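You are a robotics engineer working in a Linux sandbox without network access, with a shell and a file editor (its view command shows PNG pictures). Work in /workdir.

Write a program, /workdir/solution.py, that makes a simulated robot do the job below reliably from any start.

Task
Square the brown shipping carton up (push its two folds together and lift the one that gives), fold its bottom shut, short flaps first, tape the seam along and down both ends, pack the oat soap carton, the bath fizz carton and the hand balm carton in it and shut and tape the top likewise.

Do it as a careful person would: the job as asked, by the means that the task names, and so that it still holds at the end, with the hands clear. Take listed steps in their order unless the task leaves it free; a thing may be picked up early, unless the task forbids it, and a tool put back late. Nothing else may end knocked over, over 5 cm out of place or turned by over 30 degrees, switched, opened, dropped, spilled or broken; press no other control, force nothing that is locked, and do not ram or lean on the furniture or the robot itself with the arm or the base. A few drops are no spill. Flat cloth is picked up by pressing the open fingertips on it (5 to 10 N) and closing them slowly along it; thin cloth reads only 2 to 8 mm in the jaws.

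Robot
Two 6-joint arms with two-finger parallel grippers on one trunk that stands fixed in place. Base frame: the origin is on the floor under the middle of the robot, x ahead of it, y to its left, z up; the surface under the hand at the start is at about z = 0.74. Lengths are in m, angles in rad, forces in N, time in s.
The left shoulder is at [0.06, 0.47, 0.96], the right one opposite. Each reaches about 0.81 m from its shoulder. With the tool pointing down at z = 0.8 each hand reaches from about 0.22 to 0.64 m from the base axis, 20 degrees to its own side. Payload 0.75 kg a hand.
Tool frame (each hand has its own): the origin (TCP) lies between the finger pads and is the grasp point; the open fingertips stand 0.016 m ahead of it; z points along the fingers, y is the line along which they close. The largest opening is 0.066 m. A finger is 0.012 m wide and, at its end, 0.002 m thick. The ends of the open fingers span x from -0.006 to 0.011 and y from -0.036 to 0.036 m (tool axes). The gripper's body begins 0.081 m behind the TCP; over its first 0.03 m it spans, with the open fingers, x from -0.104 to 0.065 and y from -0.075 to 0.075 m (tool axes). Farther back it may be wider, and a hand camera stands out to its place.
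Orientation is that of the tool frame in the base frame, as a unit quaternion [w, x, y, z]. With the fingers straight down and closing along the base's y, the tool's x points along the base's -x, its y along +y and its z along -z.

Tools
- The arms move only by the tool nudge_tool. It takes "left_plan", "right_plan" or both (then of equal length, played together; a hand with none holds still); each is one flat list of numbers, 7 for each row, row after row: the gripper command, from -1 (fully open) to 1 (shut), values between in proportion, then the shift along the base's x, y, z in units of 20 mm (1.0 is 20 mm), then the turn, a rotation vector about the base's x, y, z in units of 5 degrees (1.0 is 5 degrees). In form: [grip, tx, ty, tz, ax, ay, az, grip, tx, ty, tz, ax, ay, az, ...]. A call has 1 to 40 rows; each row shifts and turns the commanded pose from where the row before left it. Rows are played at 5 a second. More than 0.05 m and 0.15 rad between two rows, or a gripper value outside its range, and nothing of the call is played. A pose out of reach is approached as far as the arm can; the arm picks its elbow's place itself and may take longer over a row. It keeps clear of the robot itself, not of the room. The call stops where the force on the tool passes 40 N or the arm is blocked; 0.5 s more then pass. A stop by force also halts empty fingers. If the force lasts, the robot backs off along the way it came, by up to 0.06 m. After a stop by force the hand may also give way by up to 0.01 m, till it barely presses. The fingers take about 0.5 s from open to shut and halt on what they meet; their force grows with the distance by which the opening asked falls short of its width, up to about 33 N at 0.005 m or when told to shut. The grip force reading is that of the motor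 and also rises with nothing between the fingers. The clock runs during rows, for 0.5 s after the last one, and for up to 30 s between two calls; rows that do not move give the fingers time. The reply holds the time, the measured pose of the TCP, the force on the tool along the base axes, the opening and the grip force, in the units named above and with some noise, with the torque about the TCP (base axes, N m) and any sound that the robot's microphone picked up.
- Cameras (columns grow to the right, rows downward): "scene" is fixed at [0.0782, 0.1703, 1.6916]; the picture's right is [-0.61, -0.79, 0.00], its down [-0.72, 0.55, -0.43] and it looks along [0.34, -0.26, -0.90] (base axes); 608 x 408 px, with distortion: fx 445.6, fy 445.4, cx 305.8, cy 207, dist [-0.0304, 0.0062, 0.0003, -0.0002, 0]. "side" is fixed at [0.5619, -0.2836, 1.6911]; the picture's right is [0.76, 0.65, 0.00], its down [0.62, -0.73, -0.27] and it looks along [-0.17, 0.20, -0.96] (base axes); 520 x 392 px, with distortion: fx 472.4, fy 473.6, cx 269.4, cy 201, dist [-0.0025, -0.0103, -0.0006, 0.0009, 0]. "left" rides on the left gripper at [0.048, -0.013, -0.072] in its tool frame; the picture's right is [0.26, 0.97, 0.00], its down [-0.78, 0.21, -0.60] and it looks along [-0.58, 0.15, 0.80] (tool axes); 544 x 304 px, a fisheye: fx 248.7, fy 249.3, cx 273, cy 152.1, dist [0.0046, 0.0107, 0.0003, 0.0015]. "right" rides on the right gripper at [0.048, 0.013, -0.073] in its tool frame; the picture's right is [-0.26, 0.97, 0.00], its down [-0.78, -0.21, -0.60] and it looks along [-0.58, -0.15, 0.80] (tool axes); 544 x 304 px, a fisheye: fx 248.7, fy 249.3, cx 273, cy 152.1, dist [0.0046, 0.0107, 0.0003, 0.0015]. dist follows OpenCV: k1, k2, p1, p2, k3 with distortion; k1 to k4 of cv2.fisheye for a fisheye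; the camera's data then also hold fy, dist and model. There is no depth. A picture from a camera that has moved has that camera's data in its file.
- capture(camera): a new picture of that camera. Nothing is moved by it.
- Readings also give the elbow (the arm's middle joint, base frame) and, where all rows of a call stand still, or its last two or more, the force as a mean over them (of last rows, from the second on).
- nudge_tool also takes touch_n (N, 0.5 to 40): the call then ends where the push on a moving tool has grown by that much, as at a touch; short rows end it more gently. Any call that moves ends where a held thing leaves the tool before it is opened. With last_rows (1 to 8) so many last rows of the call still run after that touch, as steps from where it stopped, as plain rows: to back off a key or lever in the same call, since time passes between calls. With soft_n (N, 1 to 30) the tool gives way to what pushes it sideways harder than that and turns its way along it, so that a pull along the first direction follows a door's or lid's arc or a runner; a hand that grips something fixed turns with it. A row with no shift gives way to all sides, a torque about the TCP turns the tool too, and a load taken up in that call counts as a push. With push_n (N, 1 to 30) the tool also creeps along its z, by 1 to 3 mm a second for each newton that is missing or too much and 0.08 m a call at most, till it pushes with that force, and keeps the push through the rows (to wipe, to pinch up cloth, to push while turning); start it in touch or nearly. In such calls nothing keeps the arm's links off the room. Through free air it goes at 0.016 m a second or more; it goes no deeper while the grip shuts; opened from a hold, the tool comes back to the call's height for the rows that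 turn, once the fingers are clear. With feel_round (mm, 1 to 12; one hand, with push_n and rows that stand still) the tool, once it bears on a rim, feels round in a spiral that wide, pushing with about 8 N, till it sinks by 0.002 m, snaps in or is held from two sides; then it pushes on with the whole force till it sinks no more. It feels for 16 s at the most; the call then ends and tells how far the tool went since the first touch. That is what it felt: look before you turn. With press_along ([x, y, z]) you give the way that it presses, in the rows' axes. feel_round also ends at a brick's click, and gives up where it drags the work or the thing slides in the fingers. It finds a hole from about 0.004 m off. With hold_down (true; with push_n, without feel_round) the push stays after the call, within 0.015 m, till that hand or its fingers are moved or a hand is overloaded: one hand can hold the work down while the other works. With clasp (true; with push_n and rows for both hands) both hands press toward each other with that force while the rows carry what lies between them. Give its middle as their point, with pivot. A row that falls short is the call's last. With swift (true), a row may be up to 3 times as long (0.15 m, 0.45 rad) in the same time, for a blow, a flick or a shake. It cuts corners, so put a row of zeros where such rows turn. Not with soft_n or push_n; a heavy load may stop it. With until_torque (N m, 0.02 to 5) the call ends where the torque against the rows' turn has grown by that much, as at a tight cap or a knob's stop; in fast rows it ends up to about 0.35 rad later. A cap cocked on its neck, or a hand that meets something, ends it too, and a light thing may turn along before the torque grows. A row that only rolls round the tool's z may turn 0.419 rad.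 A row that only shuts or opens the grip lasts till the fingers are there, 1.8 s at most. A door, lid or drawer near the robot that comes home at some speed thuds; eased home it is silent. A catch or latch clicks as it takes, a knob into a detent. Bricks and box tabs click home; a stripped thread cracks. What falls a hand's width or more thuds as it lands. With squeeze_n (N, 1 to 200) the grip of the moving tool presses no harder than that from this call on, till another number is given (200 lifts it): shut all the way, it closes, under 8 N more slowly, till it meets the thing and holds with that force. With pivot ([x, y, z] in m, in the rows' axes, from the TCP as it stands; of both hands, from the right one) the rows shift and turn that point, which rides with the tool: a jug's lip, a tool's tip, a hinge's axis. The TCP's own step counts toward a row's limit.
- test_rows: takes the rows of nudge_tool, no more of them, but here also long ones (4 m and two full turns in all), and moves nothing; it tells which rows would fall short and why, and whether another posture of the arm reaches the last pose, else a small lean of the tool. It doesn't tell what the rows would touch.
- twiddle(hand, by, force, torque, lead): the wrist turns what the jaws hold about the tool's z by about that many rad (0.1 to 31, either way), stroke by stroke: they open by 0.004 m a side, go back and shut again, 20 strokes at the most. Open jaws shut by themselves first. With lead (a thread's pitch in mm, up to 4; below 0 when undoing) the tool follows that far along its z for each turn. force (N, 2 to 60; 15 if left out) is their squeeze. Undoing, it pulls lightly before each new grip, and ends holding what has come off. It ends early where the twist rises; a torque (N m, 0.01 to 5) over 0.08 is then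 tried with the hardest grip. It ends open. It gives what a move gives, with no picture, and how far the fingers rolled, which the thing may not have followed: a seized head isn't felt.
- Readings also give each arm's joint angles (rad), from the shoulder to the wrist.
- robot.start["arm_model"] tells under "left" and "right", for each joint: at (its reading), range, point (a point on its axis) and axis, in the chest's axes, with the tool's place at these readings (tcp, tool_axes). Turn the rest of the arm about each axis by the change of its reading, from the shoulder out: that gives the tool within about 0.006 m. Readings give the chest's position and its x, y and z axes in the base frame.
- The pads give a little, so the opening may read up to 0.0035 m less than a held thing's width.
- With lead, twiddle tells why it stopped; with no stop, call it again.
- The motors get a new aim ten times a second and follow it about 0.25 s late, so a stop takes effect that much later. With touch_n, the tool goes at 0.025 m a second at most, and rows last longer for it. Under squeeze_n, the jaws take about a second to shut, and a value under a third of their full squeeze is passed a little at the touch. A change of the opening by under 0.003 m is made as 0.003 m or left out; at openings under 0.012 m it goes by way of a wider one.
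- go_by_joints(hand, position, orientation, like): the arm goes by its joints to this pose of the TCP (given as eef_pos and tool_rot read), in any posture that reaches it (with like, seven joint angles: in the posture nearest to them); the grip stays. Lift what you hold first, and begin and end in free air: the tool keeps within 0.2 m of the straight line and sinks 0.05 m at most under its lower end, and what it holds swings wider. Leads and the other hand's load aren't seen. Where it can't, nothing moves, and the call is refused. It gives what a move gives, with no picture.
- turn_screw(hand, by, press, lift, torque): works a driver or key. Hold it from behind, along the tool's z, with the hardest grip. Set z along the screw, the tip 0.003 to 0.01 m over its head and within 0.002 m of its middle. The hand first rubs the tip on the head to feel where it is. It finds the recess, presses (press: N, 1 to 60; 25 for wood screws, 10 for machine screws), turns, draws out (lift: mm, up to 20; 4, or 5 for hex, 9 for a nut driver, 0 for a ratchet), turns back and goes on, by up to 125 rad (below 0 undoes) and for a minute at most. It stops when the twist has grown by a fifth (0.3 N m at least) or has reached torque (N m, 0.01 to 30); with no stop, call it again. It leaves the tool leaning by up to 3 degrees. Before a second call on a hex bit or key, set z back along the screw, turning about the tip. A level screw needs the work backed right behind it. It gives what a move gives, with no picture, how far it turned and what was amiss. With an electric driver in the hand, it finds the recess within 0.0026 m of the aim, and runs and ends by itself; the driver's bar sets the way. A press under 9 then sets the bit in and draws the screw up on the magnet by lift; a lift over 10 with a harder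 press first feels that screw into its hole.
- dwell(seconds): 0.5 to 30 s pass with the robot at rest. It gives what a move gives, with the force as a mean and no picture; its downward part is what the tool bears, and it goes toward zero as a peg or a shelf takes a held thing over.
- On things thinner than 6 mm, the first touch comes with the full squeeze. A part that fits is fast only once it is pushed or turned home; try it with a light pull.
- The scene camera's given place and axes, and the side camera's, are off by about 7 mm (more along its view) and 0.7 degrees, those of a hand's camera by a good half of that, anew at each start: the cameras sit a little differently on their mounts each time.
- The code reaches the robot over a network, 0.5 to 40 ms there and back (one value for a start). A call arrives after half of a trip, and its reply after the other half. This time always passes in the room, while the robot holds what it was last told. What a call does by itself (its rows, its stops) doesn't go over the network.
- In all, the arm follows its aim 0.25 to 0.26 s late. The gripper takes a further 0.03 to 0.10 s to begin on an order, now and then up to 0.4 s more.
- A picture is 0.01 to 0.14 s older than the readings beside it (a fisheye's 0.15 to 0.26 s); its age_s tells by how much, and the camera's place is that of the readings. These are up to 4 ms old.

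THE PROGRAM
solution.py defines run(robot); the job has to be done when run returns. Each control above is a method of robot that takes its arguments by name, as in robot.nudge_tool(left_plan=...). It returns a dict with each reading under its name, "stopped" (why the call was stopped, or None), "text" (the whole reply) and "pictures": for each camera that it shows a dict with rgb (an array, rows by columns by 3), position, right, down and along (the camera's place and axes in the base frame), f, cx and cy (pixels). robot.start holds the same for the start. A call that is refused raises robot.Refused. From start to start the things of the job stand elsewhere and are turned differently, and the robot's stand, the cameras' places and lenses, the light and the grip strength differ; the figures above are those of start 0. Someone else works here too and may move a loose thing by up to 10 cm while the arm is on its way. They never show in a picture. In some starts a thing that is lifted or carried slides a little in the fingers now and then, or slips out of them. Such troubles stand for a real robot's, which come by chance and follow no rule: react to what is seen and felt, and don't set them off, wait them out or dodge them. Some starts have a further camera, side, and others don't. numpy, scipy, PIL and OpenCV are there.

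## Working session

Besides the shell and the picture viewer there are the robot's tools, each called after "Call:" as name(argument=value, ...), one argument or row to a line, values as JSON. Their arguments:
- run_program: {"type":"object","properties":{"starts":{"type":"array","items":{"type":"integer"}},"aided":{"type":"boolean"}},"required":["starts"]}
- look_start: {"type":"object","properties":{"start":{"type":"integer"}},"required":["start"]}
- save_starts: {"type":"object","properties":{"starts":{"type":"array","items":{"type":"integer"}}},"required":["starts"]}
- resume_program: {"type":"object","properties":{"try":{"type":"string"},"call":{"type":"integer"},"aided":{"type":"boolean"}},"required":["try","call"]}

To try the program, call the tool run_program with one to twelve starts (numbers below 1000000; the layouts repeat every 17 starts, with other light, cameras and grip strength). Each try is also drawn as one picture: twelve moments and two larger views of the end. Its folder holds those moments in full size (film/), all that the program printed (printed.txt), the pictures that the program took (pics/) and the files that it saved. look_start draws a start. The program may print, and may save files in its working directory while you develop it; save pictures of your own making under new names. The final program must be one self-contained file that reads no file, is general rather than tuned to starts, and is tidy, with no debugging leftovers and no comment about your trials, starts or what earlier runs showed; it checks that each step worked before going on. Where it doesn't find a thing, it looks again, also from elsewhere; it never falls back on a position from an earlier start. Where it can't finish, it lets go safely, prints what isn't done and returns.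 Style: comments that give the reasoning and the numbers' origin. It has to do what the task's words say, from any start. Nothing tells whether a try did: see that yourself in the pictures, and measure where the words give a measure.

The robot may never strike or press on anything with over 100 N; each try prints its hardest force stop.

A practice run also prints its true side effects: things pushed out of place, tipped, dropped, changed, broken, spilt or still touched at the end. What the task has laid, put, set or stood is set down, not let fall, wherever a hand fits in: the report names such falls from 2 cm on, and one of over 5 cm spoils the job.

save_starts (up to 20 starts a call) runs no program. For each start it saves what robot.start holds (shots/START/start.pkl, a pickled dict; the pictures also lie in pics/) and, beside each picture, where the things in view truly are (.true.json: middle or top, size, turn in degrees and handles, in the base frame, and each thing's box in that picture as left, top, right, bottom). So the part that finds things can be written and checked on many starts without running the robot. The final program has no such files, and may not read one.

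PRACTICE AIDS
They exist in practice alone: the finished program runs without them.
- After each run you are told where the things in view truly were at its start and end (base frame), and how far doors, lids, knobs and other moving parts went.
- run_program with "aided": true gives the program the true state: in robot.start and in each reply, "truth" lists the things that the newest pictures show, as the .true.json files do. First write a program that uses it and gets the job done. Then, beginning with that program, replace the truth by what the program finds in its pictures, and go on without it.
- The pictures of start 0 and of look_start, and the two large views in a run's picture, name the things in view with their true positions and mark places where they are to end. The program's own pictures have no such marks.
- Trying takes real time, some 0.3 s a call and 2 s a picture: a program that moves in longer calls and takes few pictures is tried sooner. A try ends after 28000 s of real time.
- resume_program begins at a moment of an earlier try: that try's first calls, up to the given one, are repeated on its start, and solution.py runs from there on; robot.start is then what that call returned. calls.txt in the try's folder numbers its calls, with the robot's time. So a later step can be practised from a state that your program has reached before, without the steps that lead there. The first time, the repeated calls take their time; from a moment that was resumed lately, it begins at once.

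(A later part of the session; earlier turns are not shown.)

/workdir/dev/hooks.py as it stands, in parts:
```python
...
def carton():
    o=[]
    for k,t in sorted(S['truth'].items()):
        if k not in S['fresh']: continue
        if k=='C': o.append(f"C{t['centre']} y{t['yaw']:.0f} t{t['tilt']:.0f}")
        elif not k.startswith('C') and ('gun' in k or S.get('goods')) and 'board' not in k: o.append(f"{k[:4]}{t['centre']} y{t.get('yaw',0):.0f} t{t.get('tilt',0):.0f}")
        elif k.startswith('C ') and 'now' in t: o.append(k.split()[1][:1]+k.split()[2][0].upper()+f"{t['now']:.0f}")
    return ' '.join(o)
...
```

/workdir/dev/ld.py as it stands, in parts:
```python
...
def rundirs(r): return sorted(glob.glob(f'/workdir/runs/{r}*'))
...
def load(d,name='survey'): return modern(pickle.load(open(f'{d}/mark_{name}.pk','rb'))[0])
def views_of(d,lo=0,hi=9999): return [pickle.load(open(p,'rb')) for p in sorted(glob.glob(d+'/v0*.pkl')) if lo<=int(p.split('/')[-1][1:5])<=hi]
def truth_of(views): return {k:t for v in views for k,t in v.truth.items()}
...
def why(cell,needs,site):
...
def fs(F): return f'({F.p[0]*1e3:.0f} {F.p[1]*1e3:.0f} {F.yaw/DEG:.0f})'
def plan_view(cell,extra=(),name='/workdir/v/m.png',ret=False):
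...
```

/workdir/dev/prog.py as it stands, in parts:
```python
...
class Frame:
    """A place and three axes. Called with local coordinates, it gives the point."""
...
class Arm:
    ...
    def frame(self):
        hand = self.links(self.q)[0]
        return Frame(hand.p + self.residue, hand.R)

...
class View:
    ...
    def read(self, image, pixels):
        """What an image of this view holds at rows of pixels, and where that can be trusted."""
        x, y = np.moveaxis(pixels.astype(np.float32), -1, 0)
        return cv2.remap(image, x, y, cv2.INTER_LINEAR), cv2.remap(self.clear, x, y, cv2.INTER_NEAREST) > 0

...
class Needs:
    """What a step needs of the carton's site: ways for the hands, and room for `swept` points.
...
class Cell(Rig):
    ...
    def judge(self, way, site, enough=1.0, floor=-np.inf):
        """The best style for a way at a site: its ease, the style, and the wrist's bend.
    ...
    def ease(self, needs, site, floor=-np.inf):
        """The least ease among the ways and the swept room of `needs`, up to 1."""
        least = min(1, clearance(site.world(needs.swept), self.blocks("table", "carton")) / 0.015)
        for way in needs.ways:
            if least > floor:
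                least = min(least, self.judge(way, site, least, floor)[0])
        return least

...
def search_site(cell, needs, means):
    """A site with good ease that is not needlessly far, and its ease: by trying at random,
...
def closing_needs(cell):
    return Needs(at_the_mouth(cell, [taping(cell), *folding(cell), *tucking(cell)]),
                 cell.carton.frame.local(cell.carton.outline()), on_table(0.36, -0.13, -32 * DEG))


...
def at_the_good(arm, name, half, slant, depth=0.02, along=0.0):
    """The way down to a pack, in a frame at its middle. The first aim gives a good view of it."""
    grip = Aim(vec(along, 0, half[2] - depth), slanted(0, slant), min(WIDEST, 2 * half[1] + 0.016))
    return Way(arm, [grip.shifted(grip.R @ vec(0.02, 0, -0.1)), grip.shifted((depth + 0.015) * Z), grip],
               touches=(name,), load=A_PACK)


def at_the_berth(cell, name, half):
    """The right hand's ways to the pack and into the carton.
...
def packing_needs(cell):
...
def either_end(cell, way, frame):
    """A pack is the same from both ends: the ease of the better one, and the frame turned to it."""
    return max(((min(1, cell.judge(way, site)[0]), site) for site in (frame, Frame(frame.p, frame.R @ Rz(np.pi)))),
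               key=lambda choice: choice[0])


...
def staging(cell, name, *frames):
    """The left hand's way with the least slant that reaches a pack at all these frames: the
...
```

```bash
cd /workdir; W=190 ./sf 083_start104 425 620 | head -120; grep -n "^STEP\|PRINT" runs/083_start104/log.txt | tail -24
```

```text
   confirm upright found 0.68 off [1.9 -0.6] 0.3 truth [0 4] 0.1
#436 nu carry:1469 t654 l[418 -144 837] e[-1 0 1][0 0 -0] F[-2 3 0] w0 | r[381 -400 835] e[-2 -1 -1][0 0 0] F[1 -1 0] w0 
#437 nu carry:1470 t655 l[418 -144 836] e[-1 -1 0][0 0 0] F[-2 5 1] w0 | r[381 -398 834] e[-2 1 -2][0 0 0] F[-1 0 2] w0 
#438 nu carry:1470 t656 r[383 -397 835] e[0 2 -1][0 0 0] F[-1 0 -2] w0 
#439 nu carry:1471 t658 l[419 -157 837] e[3 2 1][0 0 0] F[-1 12 -1] w0 | r[387 -387 836] e[3 -3 0][0 0 -1] F[0 -10 0] w0 
#440 nu carry:1474 t662 l[359 -177 835] e[13 4 -1][0 0 1] F[4 4 0] w0 | r[330 -407 839] e[3 0 3][0 0 -0] F[2 -9 -2] w0 
#441 nu carry:1481 t663 l[359 -177 835] e[12 4 -1][0 0 1] F[4 4 0] w0 | r[330 -407 839] e[3 0 3][0 0 -0] F[2 -8 -2] w0 
#442 nu carry:1482 t666 l[351 -140 907] e[2 1 -9][1 0 0] F[2 -4 -1] w0 | r[327 -449 917] e[3 -1 1][0 -1 -1] F[0 1 -1] w0 
   find upright n2 (0.06,) found 0.81 at [306 -291] -97.1 off [-1 5] -2.3 truth [-1 5] 0.9 h-1.0 skew -2.0
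   there oat  [0.4 0.1 0.5] -0.4 truth [3 2 0] 0.3
#455 nu pick_up:2093 t688 l[342 064 796] e[-1 -1 0][0 0 -0] F[-2 2 1] w66 
#456 nu pick_up:2094 t689 l[343 065 796] e[0 -1 0][0 0 0] F[-2 1 1] w66 
   NOT there oat soap carton [1.3 -3.0 0.5 2.3] 0.38
PRINT Trouble while packing the oat soap carton: the oat soap carton was not where it had been seen
#459 ca peek:47 t690   C[378, -302, 792] y-98 t90 bT1 bW92 fT1 lB90 lT-0 lW88 rB90 rT0 rW88
STEP packing the oat soap carton recover wall 854s
#460 nu back_off:2266 t695 l[347 085 978] e[2 1 -2][0 0 0] F[0 0 -1] w66 | r[294 -471 985] e[0 0 -0][0 0 -0] F[-1 1 0] w66 
   find upright n4 (0.12,) found 0.77 at [307 -290] -97.3 off [-1 0] -0.1 truth [-2 5] 0.7 h-1.5 skew -0.7
   find upright n4 (0.12,) found 0.77 at [307 -290] -97.3 off [-1 0] -0.1 truth [-2 5] 0.7 h-1.5 skew -0.7
   find upright n4 (0.12,) found 0.57 at [307 -291] -97.1 off [0 1] 0.0 truth [-1 5] 0.9 h-1.3 skew -0.8 flaps [80 89 0 0] 0.6s
   find upright n4 (0.12,) found 0.59 at [307 -291] -97.2 off [0 1] -0.0 truth [-1 5] 0.8 h-1.5 skew -0.7 flaps [67 63 0 0] 0.6s
   find upright n4 (0.12,) found 0.43 at [307 -291] -97.3 off [0 1] -0.2 truth [-1 6] 0.7 h-0.3 skew -0.5 flaps [80 90 25 2] 0.5s
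#474 ca peek:47 t707   C[378, -302, 792] y-98 t90 bT1 bW92 fB90 fT1 lB90 lT-0 lW88 rB90 rT0 rW88
STEP packing the oat soap carton pack wall 873s
   there oat  [0.7 0.6 0.2] -0.2 truth [2 3 0] -0.1
#484 nu pick_up:2093 t720 l[363 040 790] e[-1 2 -5][0 0 0] F[0 0 1] w66 
#485 nu pick_up:2094 t721 l[365 037 798] e[1 -2 3][0 0 0] F[-2 3 0] w66 
#486 nu pick_up:2094 t722 l[364 039 792] e[-1 1 -3][0 0 0] F[2 -1 -1] w66 
   there oat  [-0.7 -0.4 -0.3] 0.1 truth [3 3 0] -0.1
#489 nu pick_up:2096 t726 l[365 036 766] e[1 -2 6][-1 0 0] F[-2 -1 4] w66 
#490 nu pick_up:2097 t727 l[360 037 757] e[-4 -1 -3][0 0 -1] F[-3 1 2] w66 
#491 nu pick_up:2097 t728 l[364 039 760] e[0 1 0][0 0 0] F[-3 2 0] w66 
#492 nu pick_up:2098 t730 l[368 041 761] e[4 2 1][0 0 1] F[-1 1 0] w51 
#493 nu pick_up:2104 t732 l[367 043 821] e[2 5 -8][1 0 1] F[0 -1 -2] w51 
PRINT Trouble while packing the oat soap carton: the hands have no room there
#494 ca peek:47 t732   C[378, -302, 792] y-98 t90 bT1 bW92 fB90 fT1 lB90 lT-0 lW88 rB90 rT0 rW88
STEP packing the oat soap carton recover wall 896s
#495 nu back_off:2266 t737 l[369 063 977] e[0 0 -3][0 0 0] F[-1 1 -2] w51 | r[399 -389 1.015] e[1 -1 1][0 0 -0] F[-2 0 0] w66 
#497 nu set_down:2119 t740 l[363 037 795] e[-2 -1 0][0 0 0] F[0 -1 0] w51 
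#498 nu set_down:2120 t741 l[364 038 794] e[0 0 -1][0 0 0] F[0 1 0] w51 
#499 nu set_down:2119 t743 l[364 038 761] e[0 0 0][0 0 0] F[0 -1 -2] w51 
#500 nu let_go:2112 t744 l[364 040 760] e[0 1 -1][0 0 0] F[-1 2 1] w64 
#501 nu set_down:2122 t746 l[365 038 836] e[1 0 -5][1 0 0] F[0 -1 -2] w64 
   find upright n4 (0.12,) found 0.80 at [307 -291] -97.9 off [1 1] -0.6 truth [-1 6] 0.1 h-2.1 skew -1.8
   find upright n4 (0.12,) found 0.80 at [307 -291] -97.9 off [1 1] -0.6 truth [-1 6] 0.1 h-2.1 skew -1.8
   find upright n4 (0.12,) found 0.64 at [307 -291] -97.9 off [1 1] -0.6 truth [-1 5] 0.1 h-2.9 skew -1.9 flaps [103 88 0 0] 0.6s
   find upright n4 (0.12,) found 0.62 at [307 -292] -97.6 off [2 0] -0.4 truth [0 5] 0.4 h-2.5 skew -2.1 flaps [60 59 0 0] 0.6s
   find upright n4 (0.12,) found 0.39 at [308 -291] -97.7 off [1 1] -0.5 truth [-1 6] 0.3 h-4.0 skew -1.7 flaps [92 88 20 21] 0.6s
#515 ca peek:47 t757   C[378, -302, 792] y-98 t90 bT1 bW92 fB90 fT1 lB90 lT-0 lW88 rB90 rT0 rW88
STEP packing the oat soap carton pack wall 929s
PRINT Trouble while packing the oat soap carton: the hands have no room there
#522 ca peek:47 t766   C[378, -302, 792] y-98 t90 bT1 bW92 fB90 fT1 lT-0 lW88 rB90 rT0 rW88
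STEP packing the oat soap carton recover wall 948s
#523 nu back_off:2266 t778 l[350 093 977] e[1 0 -3][0 0 0] F[0 -1 0] w64 | r[408 -472 978] e[0 -2 -2][0 0 0] F[1 0 -1] w66 
   find upright n4 (0.12,) found 0.78 at [307 -291] -97.5 off [0 0] 0.4 truth [-1 5] 0.5 h-1.6 skew -0.7
   find upright n4 (0.12,) found 0.78 at [307 -291] -97.5 off [0 0] 0.4 truth [-1 5] 0.5 h-1.6 skew -0.7
   find upright n4 (0.12,) found 0.61 at [307 -290] -97.6 off [-1 0] 0.3 truth [-2 5] 0.4 h-1.8 skew -0.9 flaps [91 80 0 0] 0.6s
   find upright n4 (0.12,) found 0.61 at [307 -293] -97.4 off [2 0] 0.5 truth [1 5] 0.6 h-2.2 skew -2.3 flaps [64 58 0 0] 0.6s
   find upright n4 (0.12,) found 0.42 at [307 -291] -97.5 off [0 0] 0.4 truth [-1 5] 0.5 h-0.7 skew -1.4 flaps [92 80 28 1] 0.6s
#536 ca peek:47 t788   C[378, -302, 792] y-98 t90 bB90 bT1 bW92 fB90 fT1 lB90 lT-0 lW88 rB90 rT0 rW88
STEP packing the oat soap carton pack wall 966s
   there oat  [0.4 0.7 -0.2] -0.4 truth [2 4 0] 0.1
#547 nu pick_up:2093 t803 l[366 038 794] e[1 1 -1][0 0 0] F[1 -2 0] w64 
#548 nu pick_up:2094 t804 l[364 038 792] e[-1 1 -3][0 0 0] F[2 -2 0] w64 
#549 nu pick_up:2094 t806 l[363 037 794] e[-1 0 -1][0 0 0] F[0 0 -1] w64 
   there oat  [0.1 -0.3 -0.8] 0.0 truth [3 4 0] 0.1
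#552 nu pick_up:2096 t810 l[365 035 767] e[0 -2 7][-1 0 -0] F[0 0 0] w64 
#553 nu pick_up:2097 t811 l[363 037 759] e[-1 0 -1][0 0 0] F[0 0 0] w64 
#554 nu pick_up:2098 t813 l[364 037 759] e[-1 0 -2][0 0 0] F[-2 2 4] w51 
#555 nu pick_up:2104 t815 l[363 039 822] e[-1 2 -8][1 0 1] F[0 0 -3] w51 
PRINT Trouble while packing the oat soap carton: the hands have no room there
#556 ca peek:47 t815   C[378, -302, 792] y-98 t90 bT1 bW92 fB90 fT1 lB90 lT-0 lW88 rB90 rT0 rW88
STEP packing the oat soap carton recover wall 988s
#557 nu back_off:2266 t820 l[368 059 972] e[1 1 -8][1 0 0] F[1 0 -3] w51 | r[397 -393 1.011] e[0 0 0][0 0 0] F[-4 1 -1] w66 
#559 nu set_down:2119 t822 l[364 036 795] e[0 0 -0][0 0 0] F[0 -1 -1] w51 
#560 nu set_down:2119 t824 l[364 036 763] e[0 -1 2][0 0 0] F[0 1 0] w51 
#561 nu set_down:2120 t826 l[364 037 760] e[-1 0 -1][0 0 -0] F[0 0 0] w51 
#562 nu let_go:2112 t827 l[363 037 760] e[-1 0 -1][0 0 0] F[-1 1 0] w64 
#563 nu set_down:2122 t828 l[364 037 834] e[0 0 -7][0 0 0] F[0 0 -1] w64 
   find upright n4 (0.12,) found 0.71 at [306 -292] -97.1 off [1 -1] 0.4 truth [0 5] 0.9 h-1.6 skew -2.0
   find upright n4 (0.12,) found 0.71 at [306 -292] -97.1 off [1 -1] 0.4 truth [0 5] 0.9 h-1.6 skew -2.0
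   find upright n4 (0.12,) found 0.57 at [307 -291] -97.1 off [0 -1] 0.4 truth [-1 5] 0.9 h-1.8 skew -1.6 flaps [91 86 0 0] 0.8s
   find upright n4 (0.12,) found 0.54 at [307 -291] -97.4 off [0 -1] 0.1 truth [-1 5] 0.6 h-1.9 skew -1.6 flaps [61 55 0 0] 0.8s
   find upright n4 (0.12,) found 0.40 at [307 -291] -97.5 off [0 0] -0.0 truth [-1 6] 0.5 h-4.2 skew -1.5 flaps [88 84 22 27] 0.8s
#577 ca peek:47 t839   C[378, -302, 792] y-98 t90 bT1 bW92 fB90 fT1 lB90 lT-0 lW88 rB90 rT0 rW88
STEP packing the oat soap carton pack wall 1021s
   there oat  [1.2 0.2 -0.2] -0.7 truth [3 4 0] 0.6
#587 nu pick_up:2093 t853 l[364 038 791] e[0 2 -4][0 0 0] F[2 -2 0] w64 
#588 nu pick_up:2094 t854 l[364 036 795] e[0 0 0][0 0 -0] F[2 -4 -1] w64 
   there oat  [-0.1 0.3 -0.8] -0.3 truth [2 4 0] 0.3
#591 nu pick_up:2096 t858 l[365 034 767] e[1 -2 7][-1 0 -0] F[0 -1 1] w64 
#592 nu pick_up:2097 t859 l[363 035 760] e[0 0 -0][0 0 -0] F[0 0 0] w64 
#593 nu pick_up:2098 t861 l[364 036 759] e[0 0 -1][0 0 0] F[0 -1 4] w51 
#594 nu pick_up:2104 t863 l[362 036 822] e[-2 1 -8][1 0 0] F[0 0 -4] w51 
PRINT Trouble while packing the oat soap carton: the hands have no room there
#595 ca peek:47 t863   C[378, -302, 792] y-98 t90 bT1 fB90 fT1 lB90 lT-0 lW88 rB90 rT0 rW88
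STEP packing the oat soap carton recover wall 1040s
#596 nu back_off:2266 t868 l[365 056 972] e[0 0 -8][1 1 0] F[0 1 -2] w51 | r[456 -475 976] e[1 -1 -4][0 0 0] F[0 0 -2] w66 
#598 nu set_down:2119 t871 l[362 036 796] e[-2 0 0][0 0 0] F[0 1 -1] w51 
#599 nu set_down:2120 t872 l[364 034 797] e[0 -2 1][0 0 0] F[-2 3 0] w51 
#600 nu set_down:2120 t873 l[363 037 793] e[0 1 -3][0 0 0] F[0 -2 0] w51 
#601 nu set_down:2119 t875 l[365 038 760] e[1 2 -1][0 0 -0] F[0 0 0] w51 
#602 nu set_down:2120 t876 l[364 038 760] e[1 2 -2][0 0 -0] F[1 2 0] w51 
#603 nu set_down:2120 t877 l[363 034 762] e[-1 -2 0][0 0 0] F[-2 2 -2] w51 
#604 nu let_go:2112 t879 l[363 034 762] e[0 -2 0][0 0 0] F[-2 2 1] w64 
#605 nu set_down:2122 t880 l[362 034 837] e[-1 -2 -4][0 0 0] F[0 0 -2] w64 
   find upright n4 (0.12,) found 0.78 at [307 -291] -97.5 off [-1 0] -0.4 truth [-1 5] 0.5 h-2.2 skew -1.7
   find upright n4 (0.12,) found 0.78 at [307 -291] -97.5 off [-1 0] -0.4 truth [-1 5] 0.5 h-2.2 skew -1.7
   find upright n4 (0.12,) found 0.64 at [307 -291] -97.5 off [-1 0] -0.4 truth [-1 5] 0.5 h-2.6 skew -1.9 flaps [83 95 0 0] 0.6s
   find upright n4 (0.12,) found 0.64 at [307 -291] -97.5 off [-1 0] -0.4 truth [-1 5] 0.5 h-3.1 skew -1.9 flaps [78 59 0 0] 0.7s
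   find upright n4 (0.12,) found 0.34 at [307 -291] -97.4 off [-1 1] -0.3 truth [-1 6] 0.6 h-1.4 skew -1.4 flaps [84 87 21 23] 0.7s
#620 ca peek:47 t893   C[378, -302, 792] y-98 t90 bT1 bW92 fB90 fT1 lB90 lT-0 lW88 rB90 rT0 rW88
STEP packing the oat soap carton pack wall 1077s
1:STEP finding the things take_stock wall 0s
72:STEP squaring the carton up square wall 90s
136:STEP standing it on its top roll wall 221s
168:STEP closing its bottom close wall 267s
376:STEP closing its bottom close wall 644s
386:STEP turning it over roll wall 651s
466:STEP packing the oat soap carton pack wall 779s
508:PRINT Trouble while packing the oat soap carton: the oat soap carton was not where it had been seen
511:STEP packing the oat soap carton recover wall 854s
533:STEP packing the oat soap carton pack wall 873s
555:PRINT Trouble while packing the oat soap carton: the hands have no room there
558:STEP packing the oat soap carton recover wall 896s
586:STEP packing the oat soap carton pack wall 929s
593:PRINT Trouble while packing the oat soap carton: the hands have no room there
596:STEP packing the oat soap carton recover wall 948s
617:STEP packing the oat soap carton pack wall 966s
639:PRINT Trouble while packing the oat soap carton: the hands have no room there
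642:STEP packing the oat soap carton recover wall 988s
670:STEP packing the oat soap carton pack wall 1021s
690:PRINT Trouble while packing the oat soap carton: the hands have no room there
693:STEP packing the oat soap carton recover wall 1040s
725:STEP packing the oat soap carton pack wall 1077s
748:PRINT Trouble while packing the oat soap carton: the hands have no room there
```

```bash
cd /workdir; grep -n "ca peek\|oat " runs/083_start104/log.txt | grep "oat \[" | sed 's/.*\(#[0-9]*\).*\(oat \[[^]]*\] y[-0-9]* t[-0-9]*\).*/\1 \2/' | uniq -f1 | head -20; cat > dev/a.py <<'E'
exec(open('/workdir/dev/ld.py').read())
d=rundirs('083_start104')[0]
for m in ('459','474','515'):
    cell=load(d,m); name='oat soap carton'
    good=cell.things[name][0]
    print(m,fs(good.frame),fs(cell.carton.frame))
    goal=cell.carton.frame @ Frame(STAGING(0, 0, good.half[2]), STAGING.R)
    print('goal',fs(goal))
    fetching, stowing = at_the_berth(cell, name, good.half)
    print('right',either_end(cell,fetching,good.frame)[0], why(cell,Needs([fetching],np.zeros((1,3))+5),good.frame),why(cell,Needs([fetching],np.zeros((1,3))+5),Frame(good.frame.p,good.frame.R@Rz(np.pi))))
    print('relay',staging(cell,name,good.frame)[0],staging(cell,name,good.frame,goal)[0])
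    g=cell.things.pop(name); needs=packing_needs(cell); print('ease',cell.ease(needs,cell.carton.frame),why(cell,needs,cell.carton.frame)); cell.things[name]=g
    print({k:[fs(b.frame) for b in v][:1] for k,v in cell.things.items()})
plan_view(cell)
E
cd dev; python3 a.py
```

```text
#7 oat [0.34, 0.063, 0.764] y-76 t0
#458 oat [0.362, 0.035, 0.764] y-75 t0
#494 oat [0.365, 0.038, 0.826] y-76 t1
#505 oat [0.362, 0.033, 0.764] y-76 t0
#556 oat [0.362, 0.034, 0.828] y-76 t0
#567 oat [0.361, 0.032, 0.764] y-77 t0
#595 oat [0.36, 0.033, 0.827] y-77 t0
#609 oat [0.36, 0.031, 0.764] y-77 t0
#641 oat [0.361, 0.032, 0.826] y-77 t1
459 (343 66 -75) (306 -291 -97)
goal (303 -79 -7)
right 0.5269318313139412 r0.0q3:-1.0 r0.2-bath :0.5
relay 0.6406217119890182 0.43423090168396133
ease 0.5092309016839613 r2.2-stall:0.5 r8.2-stall:0.5 r5.2-stall:0.5
{'table': ['(600 0 0)'], 'platform': ['(-32 0 0)'], 'carton': ['(306 -291 -97)'], 'bath fizz carton': ['(427 72 105)'], 'hand balm carton': ['(503 97 105)'], 'board': ['(422 76 104)'], 'leaflet': ['(689 -298 -4)'], 'tape gun': ['(382 -604 5)'], 'oat soap carton': ['(343 66 -75)']}
474 (343 66 -75) (307 -290 -97)
goal (304 -78 -7)
right 0.5269318313139412 r0.0q3:-1.0 r0.2-bath :0.5
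relay 0.6406217119890182 0.4387631678312704
ease 0.4370642738997551 C-board:0.4 r2.2-stall:0.5 r8.2-stall:0.5
{'table': ['(600 0 0)'], 'platform': ['(-32 0 0)'], 'carton': ['(307 -290 -97)'], 'bath fizz carton': ['(427 72 105)'], 'hand balm carton': ['(503 97 105)'], 'board': ['(422 76 104)'], 'leaflet': ['(689 -298 -4)'], 'tape gun': ['(382 -604 5)'], 'oat soap carton': ['(343 66 -75)']}
515 (360 36 104) (307 -291 -98)
goal (306 -79 -8)
right 0.0813479637302654 r0.2-bath :0.1 r0.0q3:-1.0
relay 0.4014133402477927 -0.10947214773954046
ease 0.37997451377395935 C-board:0.4 r2.2-stall:0.5 r8.2-stall:0.5
{'table': ['(600 0 0)'], 'platform': ['(-32 0 0)'], 'carton': ['(307 -291 -98)'], 'bath fizz carton': ['(427 72 105)'], 'hand balm carton': ['(503 97 105)'], 'board': ['(422 76 104)'], 'leaflet': ['(689 -298 -4)'], 'tape gun': ['(382 -604 5)'], 'oat soap carton': ['(360 36 104)']}
```

```bash
cd /workdir; cat > dev/a.py <<'E'
exec(open('/workdir/dev/ld.py').read())
d=rundirs('083_start104')[0]
for m in ('515',):
    cell=load(d,m); name='oat soap carton'
    good=cell.things[name][0]
    goal=cell.carton.frame @ Frame(STAGING(0, 0, good.half[2]), STAGING.R)
    for slant in 0,15,25,35:
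        way = at_the_good(cell.left, name, good.half, slant)
        print(slant,[[ (round(cell.judge(way,s)[0],2),why(cell,Needs([way],np.zeros((1,3))+5),s)) for s in (F,Frame(F.p,F.R@Rz(np.pi)))] for F in (good.frame,goal)])
E
cd dev; python3 a.py; cd ..; grep -n "^STEP\|PRINT" runs/083_start117/log.txt | tail -24
```

```text
0 [[(np.float64(0.4), 'l0.2-bath :0.4'), (np.float64(0.4), 'l0.2-bath :0.4')], [(np.float64(-0.11), 'l0.2q2:-0.1'), (np.float64(-0.99), 'l0.0q3:-1.0')]]
15 [[(np.float64(-0.99), 'l0.0q3:-1.0'), (np.float64(-0.04), 'l0.2-bath :-0.0')], [(np.float64(0.49), 'r0.2-stall:0.5'), (np.float64(-0.99), 'l0.0q3:-1.0')]]
25 [[(np.float64(-0.99), 'l0.0q3:-1.0'), (np.float64(-0.1), 'l0.2-bath :-0.1')], [(np.float64(0.7), 'l0.2-platf:0.7'), (np.float64(-0.99), 'l0.0q3:-1.0')]]
35 [[(np.float64(-1.06), 'l0.2q2:-1.1'), (np.float64(-0.37), 'l0.2-bath :-0.4')], [(np.float64(-0.07), 'l0.2-platf:-0.1'), (np.float64(-1.13), 'l0.2q2:-1.1')]]
599:STEP turning it over roll wall 1024s
671:STEP packing the oat soap carton pack wall 1149s
724:STEP packing the oat soap carton pack wall 1209s
777:STEP packing the oat soap carton pack wall 1265s
783:STEP packing the bath fizz carton pack wall 1268s
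814:STEP packing the bath fizz carton pack wall 1300s
836:PRINT Trouble while packing the bath fizz carton: the bath fizz carton was not where it had been seen
839:STEP packing the bath fizz carton recover wall 1315s
859:STEP packing the bath fizz carton pack wall 1332s
910:STEP packing the bath fizz carton pack wall 1387s
916:STEP packing the hand balm carton pack wall 1390s
946:STEP packing the hand balm carton pack wall 1419s
997:STEP packing the hand balm carton pack wall 1472s
1003:STEP closing its top close wall 1475s
1169:PRINT Trouble while closing its top: the hands have no room there
1172:STEP closing its top recover wall 1784s
1194:STEP closing its top close wall 1801s
1359:PRINT Trouble while closing its top: the hands have no room there
1362:STEP closing its top recover wall 2091s
1383:STEP closing its top close wall 2107s
1518:PRINT Trouble while closing its top: the hands have no room there
1521:STEP closing its top recover wall 2356s
1543:STEP closing its top close wall 2372s
1674:PRINT Trouble while closing its top: the hands have no room there
```

```bash
cd /workdir; W=170 ./sf 083_start117 845 1180 | grep -v "nu carry\|nu tuck" | head -70; grep "^MARK" runs/083_start117/log.txt | tail -14 | tr '\n' ' '
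```

```text
   there hand [-1.0 0.1 -0.5] -0.4 truth [-4 0 -0] 0.2
#846 nu pick_up:2093 t1196 r[374 018 791] e[2 0 2][0 0 -0] F[-2 -4 1] w54 
#847 nu pick_up:2094 t1197 r[373 019 790] e[1 2 1][0 0 0] F[0 1 0] w54 
#848 nu pick_up:2094 t1198 r[369 016 788] e[-3 -2 -1][-1 0 0] F[-1 -2 0] w54 
   there hand [0.7 0.1 -1.3] 0.1 truth [-3 0 -1] 0.2
#851 nu pick_up:2096 t1202 r[369 015 755] e[-3 -2 -1][-1 0 0] F[1 0 1] w54 
#852 nu pick_up:2097 t1203 r[372 017 754] e[0 -1 -2][0 0 -0] F[-1 -2 0] w54 
#853 nu pick_up:2097 t1204 r[373 019 758] e[1 1 2][0 0 -0] F[-2 -3 0] w54 
#854 nu pick_up:2098 t1206 r[373 020 758] e[1 2 2][0 0 -0] F[-2 -4 0] w37 
#855 nu pick_up:2104 t1208 r[371 018 819] e[-1 0 -7][-1 1 0] F[0 0 -2] w37 
   confirm upright found 0.81 off [-1.8 -0.3] 0.1 truth [1 -4] 0.6
#862 nu stow:2182 t1215 r[400 -192 980] e[-1 0 0][0 0 0] F[1 1 -2] w37 
#863 nu stow:2183 t1220 r[404 -192 819] e[-1 1 4][1 0 1] F[0 1 0] w37 
#864 nu stow:2184 t1221 r[405 -192 814] e[-1 1 -1][0 0 1] F[0 0 -1] w37 
#865 nu stow:2185 t1223 r[404 -193 805] e[-1 -1 -1][0 0 1] F[1 1 2] w37 
#866 nu let_go:2112 t1224 r[404 -194 805] e[-2 -1 -1][0 0 1] F[-1 -1 1] w50 
#867 nu stow:2187 t1228 r[399 -192 979] e[-2 1 -1][0 0 1] F[1 1 -2] w50 
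   find upright n2 (0.06,) found 0.69 at [390 -193] -90.3 off [1 0] 0.2 truth [4 -3] 0.7 h-0.6 skew -2.0
#875 ca peek:47 t1233   C[0.47, -191, 792] y-91 t90 bB90 bT1 bW92 fB90 fT0 lB90 lT-0 lW88 rB90 rT0 rW88
STEP packing the hand balm carton pack wall 1472s
#879 ca peek:47 t1236   C[0.47, -191, 792] y-91 t90 bB90 bT1 bW92 fB90 fT0 lB90 lT-0 lW88 rB90 rT0 rW88
STEP closing its top close wall 1475s
   confirm upright found 0.75 off [1.6 -0.4] -0.3 truth [5 -3] 0.4
   find upright n2 (0.06,) found 0.69 at [363 -155] -43.0 off [1 1] -1.9 truth [1 -2] -0.0 h-1.4 skew -2.3
   confirm upright found 0.74 off [-0.3 -0.7] -0.1 truth [0 -3] -0.1
   find upright n2 (0.06,) found 0.74 at [367 -157] -43.7 off [7 -1] -2.6 truth [1 -3] 0.3 h-1.1 skew -5.0
   confirm upright found 0.71 off [0.1 -1.2] 0.1 truth [1 -4] 0.4
   find upright n2 (0.06,) found 0.66 at [372 -156] -43.0 off [8 5] -1.7 truth [3 -1] -0.0 h-1.1 skew -1.2
   confirm upright found 0.71 off [-1.0 -3.0] 0.2 truth [2 -4] 0.2
   find upright n2 (0.06,) found 0.68 at [368 -155] -44.1 off [4 4] -2.8 truth [0 -2] -0.1 h0.1 skew -1.8
   confirm upright found 0.70 off [0.3 -1.1] 0.2 truth [1 -3] 0.1
   find upright n2 (0.06,) found 0.74 at [372 -156] -43.7 off [8 5] -2.4 truth [1 -1] 0.3 h-1.0 skew -2.1
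   confirm upright found 0.73 off [-3.4 -3.3] 0.4 truth [-2 -4] 0.6
   find upright n2 (0.06,) found 0.76 at [371 -157] -43.9 off [4 2] -0.5 truth [1 -3] 0.1 h-1.2 skew -1.7 flaps [88 87 0 0] 0.3s
DID tuck
PRINT Trouble while closing its top: the hands have no room there
#1031 ca peek:47 t1528   C[426, -099, 792] y-44 t90 bB90 bT1 bW92 fT0 lB90 lT90 lW88 rB90 rT88 rW88
STEP closing its top recover wall 1784s
#1032 nu back_off:2266 t1530 l[178 -101 974] e[-1 1 -7][1 0 0] F[0 -3 -1] w66 | r[517 -246 994] e[1 -1 2][0 0 -0] F[-2 -2 0] w66 
   find upright n4 (0.12,) found 0.67 at [372 -156] -44.9 off [0 1] -1.0 truth [1 -2] -0.9 h-1.6 skew -2.3 flaps [88 86 0 0] 0.5s
   find upright n4 (0.12,) found 0.47 at [375 -158] -45.3 off [3 2] -1.4 truth [4 -1] -1.3 h-2.4 skew 0.1
   find upright n4 (0.12,) found 0.67 at [372 -156] -44.9 off [0 1] -1.0 truth [1 -2] -0.9 h-1.6 skew -2.3 flaps [88 86 0 0] 0.6s
   find upright n4 (0.12,) found 0.57 at [372 -156] -45.0 off [0 1] -1.1 truth [1 -2] -1.0 h-1.3 skew -2.3 flaps [64 56 0 0] 0.5s
   find upright n4 (0.12,) found 0.49 at [371 -157] -44.9 off [0 0] -1.0 truth [1 -3] -0.9 h-1.3 skew -2.5 flaps [88 86 27 29] 0.5s
#1046 ca peek:47 t1542   C[426, -099, 792] y-44 t90 bB90 bT1 bW92 fB90 fT0 lB90 lT90 lW88 rT88 rW88
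STEP closing its top close wall 1801s
   confirm upright found 0.69 off [0.6 -0.9] 0.3 truth [2 -3] -0.6
   find upright n2 (0.06,) found 0.74 at [371 -156] -43.3 off [7 5] -2.0 truth [1 -2] -0.3 h-0.4 skew -2.1 flaps [89 85 0 0] 0.3s
   confirm upright found 0.66 off [0.1 -1.3] -0.2 truth [1 -3] -0.5
   find upright n2 (0.06,) found 0.64 at [371 -160] -42.7 off [9 3] -1.5 truth [2 -2] 0.3 h-1.2 skew -1.9 flaps [88 85 0 0] 0.4s
   confirm upright found 0.68 off [-0.7 -1.5] -0.5 truth [2 -3] -0.2
   find upright n2 (0.06,) found 0.72 at [370 -159] -43.1 off [7 3] -2.0 truth [1 -2] -0.1 h-1.0 skew -2.5 flaps [88 86 0 0] 0.3s
   confirm upright found 0.68 off [0.8 -0.3] -0.0 truth [2 -3] -0.1
   find upright n2 (0.06,) found 0.69 at [370 -159] -43.2 off [8 2] -2.0 truth [2 -2] -0.2 h-1.1 skew -1.8 flaps [87 84 0 0] 0.3s
   confirm upright found 0.68 off [-0.4 -1.3] -0.0 truth [1 -3] -0.2
   find upright n2 (0.06,) found 0.63 at [370 -159] -42.6 off [8 3] -1.3 truth [3 -2] 0.4 h-0.1 skew -1.9 flaps [96 68 0 0] 0.3s
   confirm upright found 0.62 off [-1.4 -1.0] 0.2 truth [2 -3] 0.5
MARK 800 call 800 MARK 804 call 804 MARK 830 call 830 MARK 875 call 875 MARK 879 call 879 MARK 1030 call 1030 MARK 1031 call 1031 MARK 1046 call 1046 MARK 1196 call 1196 MARK 1197 call 1197 MARK 1211 call 1211 MARK 1336 call 1336 MARK 1351 call 1351 MARK 1472 call 1472 
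```

```bash
cd /workdir; cat > dev/a.py <<'E'
exec(open('/workdir/dev/ld.py').read())
d=rundirs('083_start117')[0]
for m in ('879','1031','1197'):
    cell=load(d,m); needs=closing_needs(cell)
    print(m,fs(cell.carton.frame),cell.ease(needs,cell.carton.frame),why(cell,needs,cell.carton.frame))
    for k in range(3):
        site,e=search_site(cell,needs,clasping); print('   ',fs(site),round(e,2),why(cell,needs,site))
print({k:[(fs(b.frame),b.half) for b in v][:1] for k,v in cell.things.items()})
print(truth_of(views_of(d,0,60)))
plan_view(cell)
E
cd dev; python3 a.py; cd ..; W=170 ./sf 083_start117 1046 1100 | head -40
```

```text
879 (390 -193 -90) -1.603439626668397 r0.8-stall:-1.6 l1.0q3:-1.0 l3.4q3:-0.7
    (363 -154 -41) 0.39 r0.0-leafl:0.4 r2.2q6:0.4 l1.7q2:0.4
    (362 -159 -41) 0.38 r0.7-platf:0.4 l1.7q2:0.4 r2.2q6:0.6
    (360 -158 -41) 0.34 r0.7-platf:0.3 l1.7q2:0.4 r2.2q6:0.5
1031 (371 -157 -44) -1.0297772165795136 l1.0q3:-1.0 r2.2q6:0.0 r0.7-stall:0.2
    (360 -157 -41) 0.35 r0.7-platf:0.3 r2.2q6:0.4 l1.7q2:0.4
    (362 -153 -41) 0.41 r0.0-leafl:0.4 r2.2q6:0.4 l1.7q2:0.6
    (362 -143 -40) 0.33 r0.7-platf:0.3 r2.2q6:0.3 l1.7q2:1.0
1197 (370 -162 -43) -1.0297772165795136 l1.0q3:-1.0 r0.0-leafl:0.3 r2.2q6:0.3
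    (361 -155 -41) 0.36 r2.2q6:0.4 r0.7-platf:0.4 l1.7q2:0.5
    (361 -159 -41) 0.35 r0.7-platf:0.3 l1.7q2:0.4 r2.2q6:0.5
    (363 -155 -41) 0.42 r0.0-leafl:0.4 l1.7q2:0.5 r2.2q6:0.5
{'table': [('(600 0 0)', array([0.6 , 1.  , 0.12]))], 'platform': [('(-32 0 0)', array([0.218, 0.65 , 0.036]))], 'carton': [('(370 -162 -43)', array([0.1166, 0.0787, 0.0902]))], 'board': [('(420 189 109)', array([0.09 , 0.12 , 0.004]))], 'leaflet': [('(627 -242 1)', array([0.1729, 0.2257, 0.051 ]))], 'tape gun': [('(502 -604 -10)', array([0.052 , 0.052 , 0.0285]))]}
{'C inside': {'name': 'brown shipping carton inside', 'top': [0.303, -0.095, 0.818], 'size': [0.208, 0.138], 'yaw': -117.0}, 'C back top flap': {'name': 'brown shipping carton back top flap', 'centre': [0.355, -0.288, 0.751], 'handles': [[0.382, -0.302, 0.751]], 'moves': 'turns', 'axis': [0.45, 0.89, 0.0], 'pivot': [0.321, -0.271, 0.751], 'now': 0.0, 'shut_open': [90.0, 0.0]}, 'C right wall': {'name': 'brown shipping carton right wall', 'centre': [0.26, -0.28, 0.744], 'moves': 'turns', 'axis': [-0.89, 0.45, 0.0], 'pivot': [0.294, -0.213, 0.743], 'now': 2.0, 'shut_open': [90.0, 0.0]}, 'C back bottom flap': {'name': 'brown shipping carton back bottom flap', 'centre': [0.196, -0.208, 0.751], 'handles': [[0.154, -0.227, 0.751]], 'moves': 'turns', 'axis': [-0.45, -0.89, 0.0], 'pivot': [0.23, -0.226, 0.751], 'now': 0.0, 'shut_open': [90.0, 0.0]}, 'carton leaflet': {'name': 'carton leaflet', 'centre': [0.61, -0.245, 0.873], 'size': [0.42, 0.193, 0.265], 'yaw': -89.0, 'tilt': 0, 'foot_top_z': [0.74, 1.005]}, 'oat soap carton': {'name': 'oat soap carton', 'centre': [0.345, 0.173, 0.764], 'size': [0.086, 0.052, 0.032], 'yaw': -71.0, 'tilt': 0, 'foot_top_z': [0.748, 0.78]}, 'C front bottom flap': {'name': 'brown shipping carton front bottom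 flap', 'centre': [0.264, -0.075, 0.742], 'handles': [[0.253, -0.029, 0.742]], 'moves': 'turns', 'axis': [0.45, 0.89, 0.0], 'pivot': [0.298, -0.092, 0.742], 'now': 0.0, 'shut_open': [90.0, 0.0]}, 'green work board': {'name': 'green work board', 'centre': [0.424, 0.189, 0.744], 'size': [0.18, 0.24, 0.008], 'yaw': -71.0, 'tilt': 0, 'foot_top_z': [0.74, 0.748]}, 'C': {'name': 'brown shipping carton', 'centre': [0.343, -0.115, 0.742], 'size': [0.22, 0.101, 0.004], 'yaw': -117.0, 'tilt': 0, 'foot_top_z': [0.74, 0.743]}, 'C front top flap': {'name': 'brown shipping carton front top flap', 'centre': [0.422, -0.155, 0.742], 'handles': [[0.449, -0.168, 0.742]], 'moves': 'turns', 'axis': [-0.45, -0.89, 0.0], 'pivot': [0.388, -0.137, 0.742], 'now': 0.0, 'shut_open': [90.0, 0.0]}, 'bath fizz carton': {'name': 'bath fizz carton', 'centre': [0.427, 0.185, 0.768], 'size': [0.104, 0.048, 0.04], 'yaw': -71.0, 'tilt': 0, 'foot_top_z': [0.748, 0.788]}, 'C left wall': {'name': 'brown shipping carton left wall', 'centre': [0.359, -0.083, 0.748], 'moves': 'turns', 'axis': [-0.89, 0.45, 0.0], 'pivot': [0.325, -0.15, 0.749], 'now': 2.0, 'shut_open': [90.0, 0.0]}, 'C left bottom flap': {'name': 'brown shipping carton left bottom flap', 'centre': [0.283, -0.045, 0.748], 'handles': [[0.246, -0.053, 0.749]], 'moves': 'turns', 'axis': [-0.45, -0.89, 0.03], 'pivot': [0.317, -0.062, 0.748], 'now': 0.0, 'shut_open': [90.0, 0.0]}, 'C left top flap': {'name': 'brown shipping carton left top flap', 'centre': [0.435, -0.121, 0.748], 'handles': [[0.461, -0.135, 0.748]], 'moves': 'turns', 'axis': [0.45, 0.89, -0.03], 'pivot': [0.401, -0.104, 0.748], 'now': 0.0, 'shut_open': [90.0, 0.0]}, 'C back wall': {'name': 'brown shipping carton back wall', 'centre': [0.276, -0.248, 0.751], 'moves': 'turns', 'axis': [-0.89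, 0.45, 0.0], 'pivot': [0.226, -0.347, 0.749], 'now': 178.0, 'shut_open': [90.0, 0.0]}, 'hand balm carton': {'name': 'hand balm carton', 'centre': [0.501, 0.215, 0.765], 'size': [0.128, 0.038, 0.034], 'yaw': -71.0, 'tilt': 0, 'foot_top_z': [0.748, 0.782]}, 'C right top flap': {'name': 'brown shipping carton right top flap', 'centre': [0.336, -0.318, 0.744], 'handles': [[0.362, -0.331, 0.744]], 'moves': 'turns', 'axis': [-0.45, -0.89, 0.03], 'pivot': [0.302, -0.301, 0.744], 'now': -0.0, 'shut_open': [90.0, 0.0]}, 'C right bottom flap': {'name': 'brown shipping carton right bottom flap', 'centre': [0.184, -0.242, 0.744], 'handles': [[0.168, -0.207, 0.744]], 'moves': 'turns', 'axis': [0.45, 0.89, -0.03], 'pivot': [0.218, -0.259, 0.744], 'now': -0.0, 'shut_open': [90.0, 0.0]}, 'red tape gun': {'name': 'red tape gun', 'centre': [0.464, -0.612, 0.769], 'size': [0.307, 0.125, 0.058], 'yaw': -13.0, 'tilt': 0, 'foot_top_z': [0.74, 0.798], 'handles': [[0.369, -0.608, 0.769]]}}
#1046 ca peek:47 t1542   C[426, -099, 792] y-44 t90 bB90 bT1 bW92 fB90 fT0 lB90 lT90 lW88 rT88 rW88
STEP closing its top close wall 1801s
   confirm upright found 0.69 off [0.6 -0.9] 0.3 truth [2 -3] -0.6
#1060 nu carry:1469 t1581 l[305 -043 836] e[1 0 -0][0 0 0] F[-2 3 1] w0 | r[488 -224 835] e[0 -1 -1][0 0 0] F[0 0 1] w0 
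#1061 nu carry:1471 t1583 l[313 -053 837] e[-3 -1 1][0 0 -0] F[-9 8 0] w0 | r[479 -219 831] e[1 -7 -5][0 0 -1] F[10 -8 -2] w0 
#1062 nu carry:1474 t1585 l[308 -051 836] e[8 3 0][0 0 1] F[-2 4 1] w0 | r[477 -213 836] e[6 -9 0][0 0 -1] F[5 -7 -1] w0 
#1063 nu carry:1481 t1586 l[307 -050 836] e[7 3 0][0 0 1] F[-4 4 0] w0 | r[477 -213 836] e[6 -9 0][0 0 -1] F[5 -8 -1] w0 
#1064 nu carry:1482 t1589 l[270 -026 913] e[0 1 -3][0 0 0] F[1 -2 -1] w0 | r[501 -232 912] e[0 -2 -4][0 0 0] F[1 0 -1] w0 
   find upright n2 (0.06,) found 0.74 at [371 -156] -43.3 off [7 5] -2.0 truth [1 -2] -0.3 h-0.4 skew -2.1 flaps [89 85 0 0] 0.3s
   confirm upright found 0.66 off [0.1 -1.3] -0.2 truth [1 -3] -0.5
#1081 nu carry:1469 t1626 l[300 -041 836] e[-1 2 0][0 0 0] F[-1 1 2] w0 | r[487 -221 836] e[0 -1 0][0 0 -0] F[1 0 1] w0 
#1082 nu carry:1470 t1627 l[302 -043 836] e[1 0 0][0 0 -0] F[-2 2 1] w0 
#1083 nu carry:1471 t1629 l[309 -055 835] e[-2 -2 -1][0 0 0] F[-10 9 -1] w0 | r[480 -217 832] e[3 -7 -4][-1 0 -1] F[11 -7 -1] w0 
#1084 nu carry:1474 t1630 l[307 -054 834] e[8 0 -2][0 0 1] F[-4 4 1] w0 | r[478 -215 836] e[7 -11 0][0 0 -1] F[5 -8 -1] w0 
#1085 nu carry:1481 t1632 l[307 -054 834] e[7 1 -2][0 0 1] F[-4 4 1] w0 | r[478 -215 836] e[7 -10 0][0 0 -1] F[6 -7 -1] w0 
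#1086 nu carry:1482 t1635 l[271 -030 911] e[2 -1 -5][0 0 0] F[2 -2 0] w0 | r[501 -232 912] e[0 -1 -4][0 0 0] F[0 0 -2] w0 
   find upright n2 (0.06,) found 0.64 at [371 -160] -42.7 off [9 3] -1.5 truth [2 -2] 0.3 h-1.2 skew -1.9 flaps [88 85 0 0] 0.4s
```

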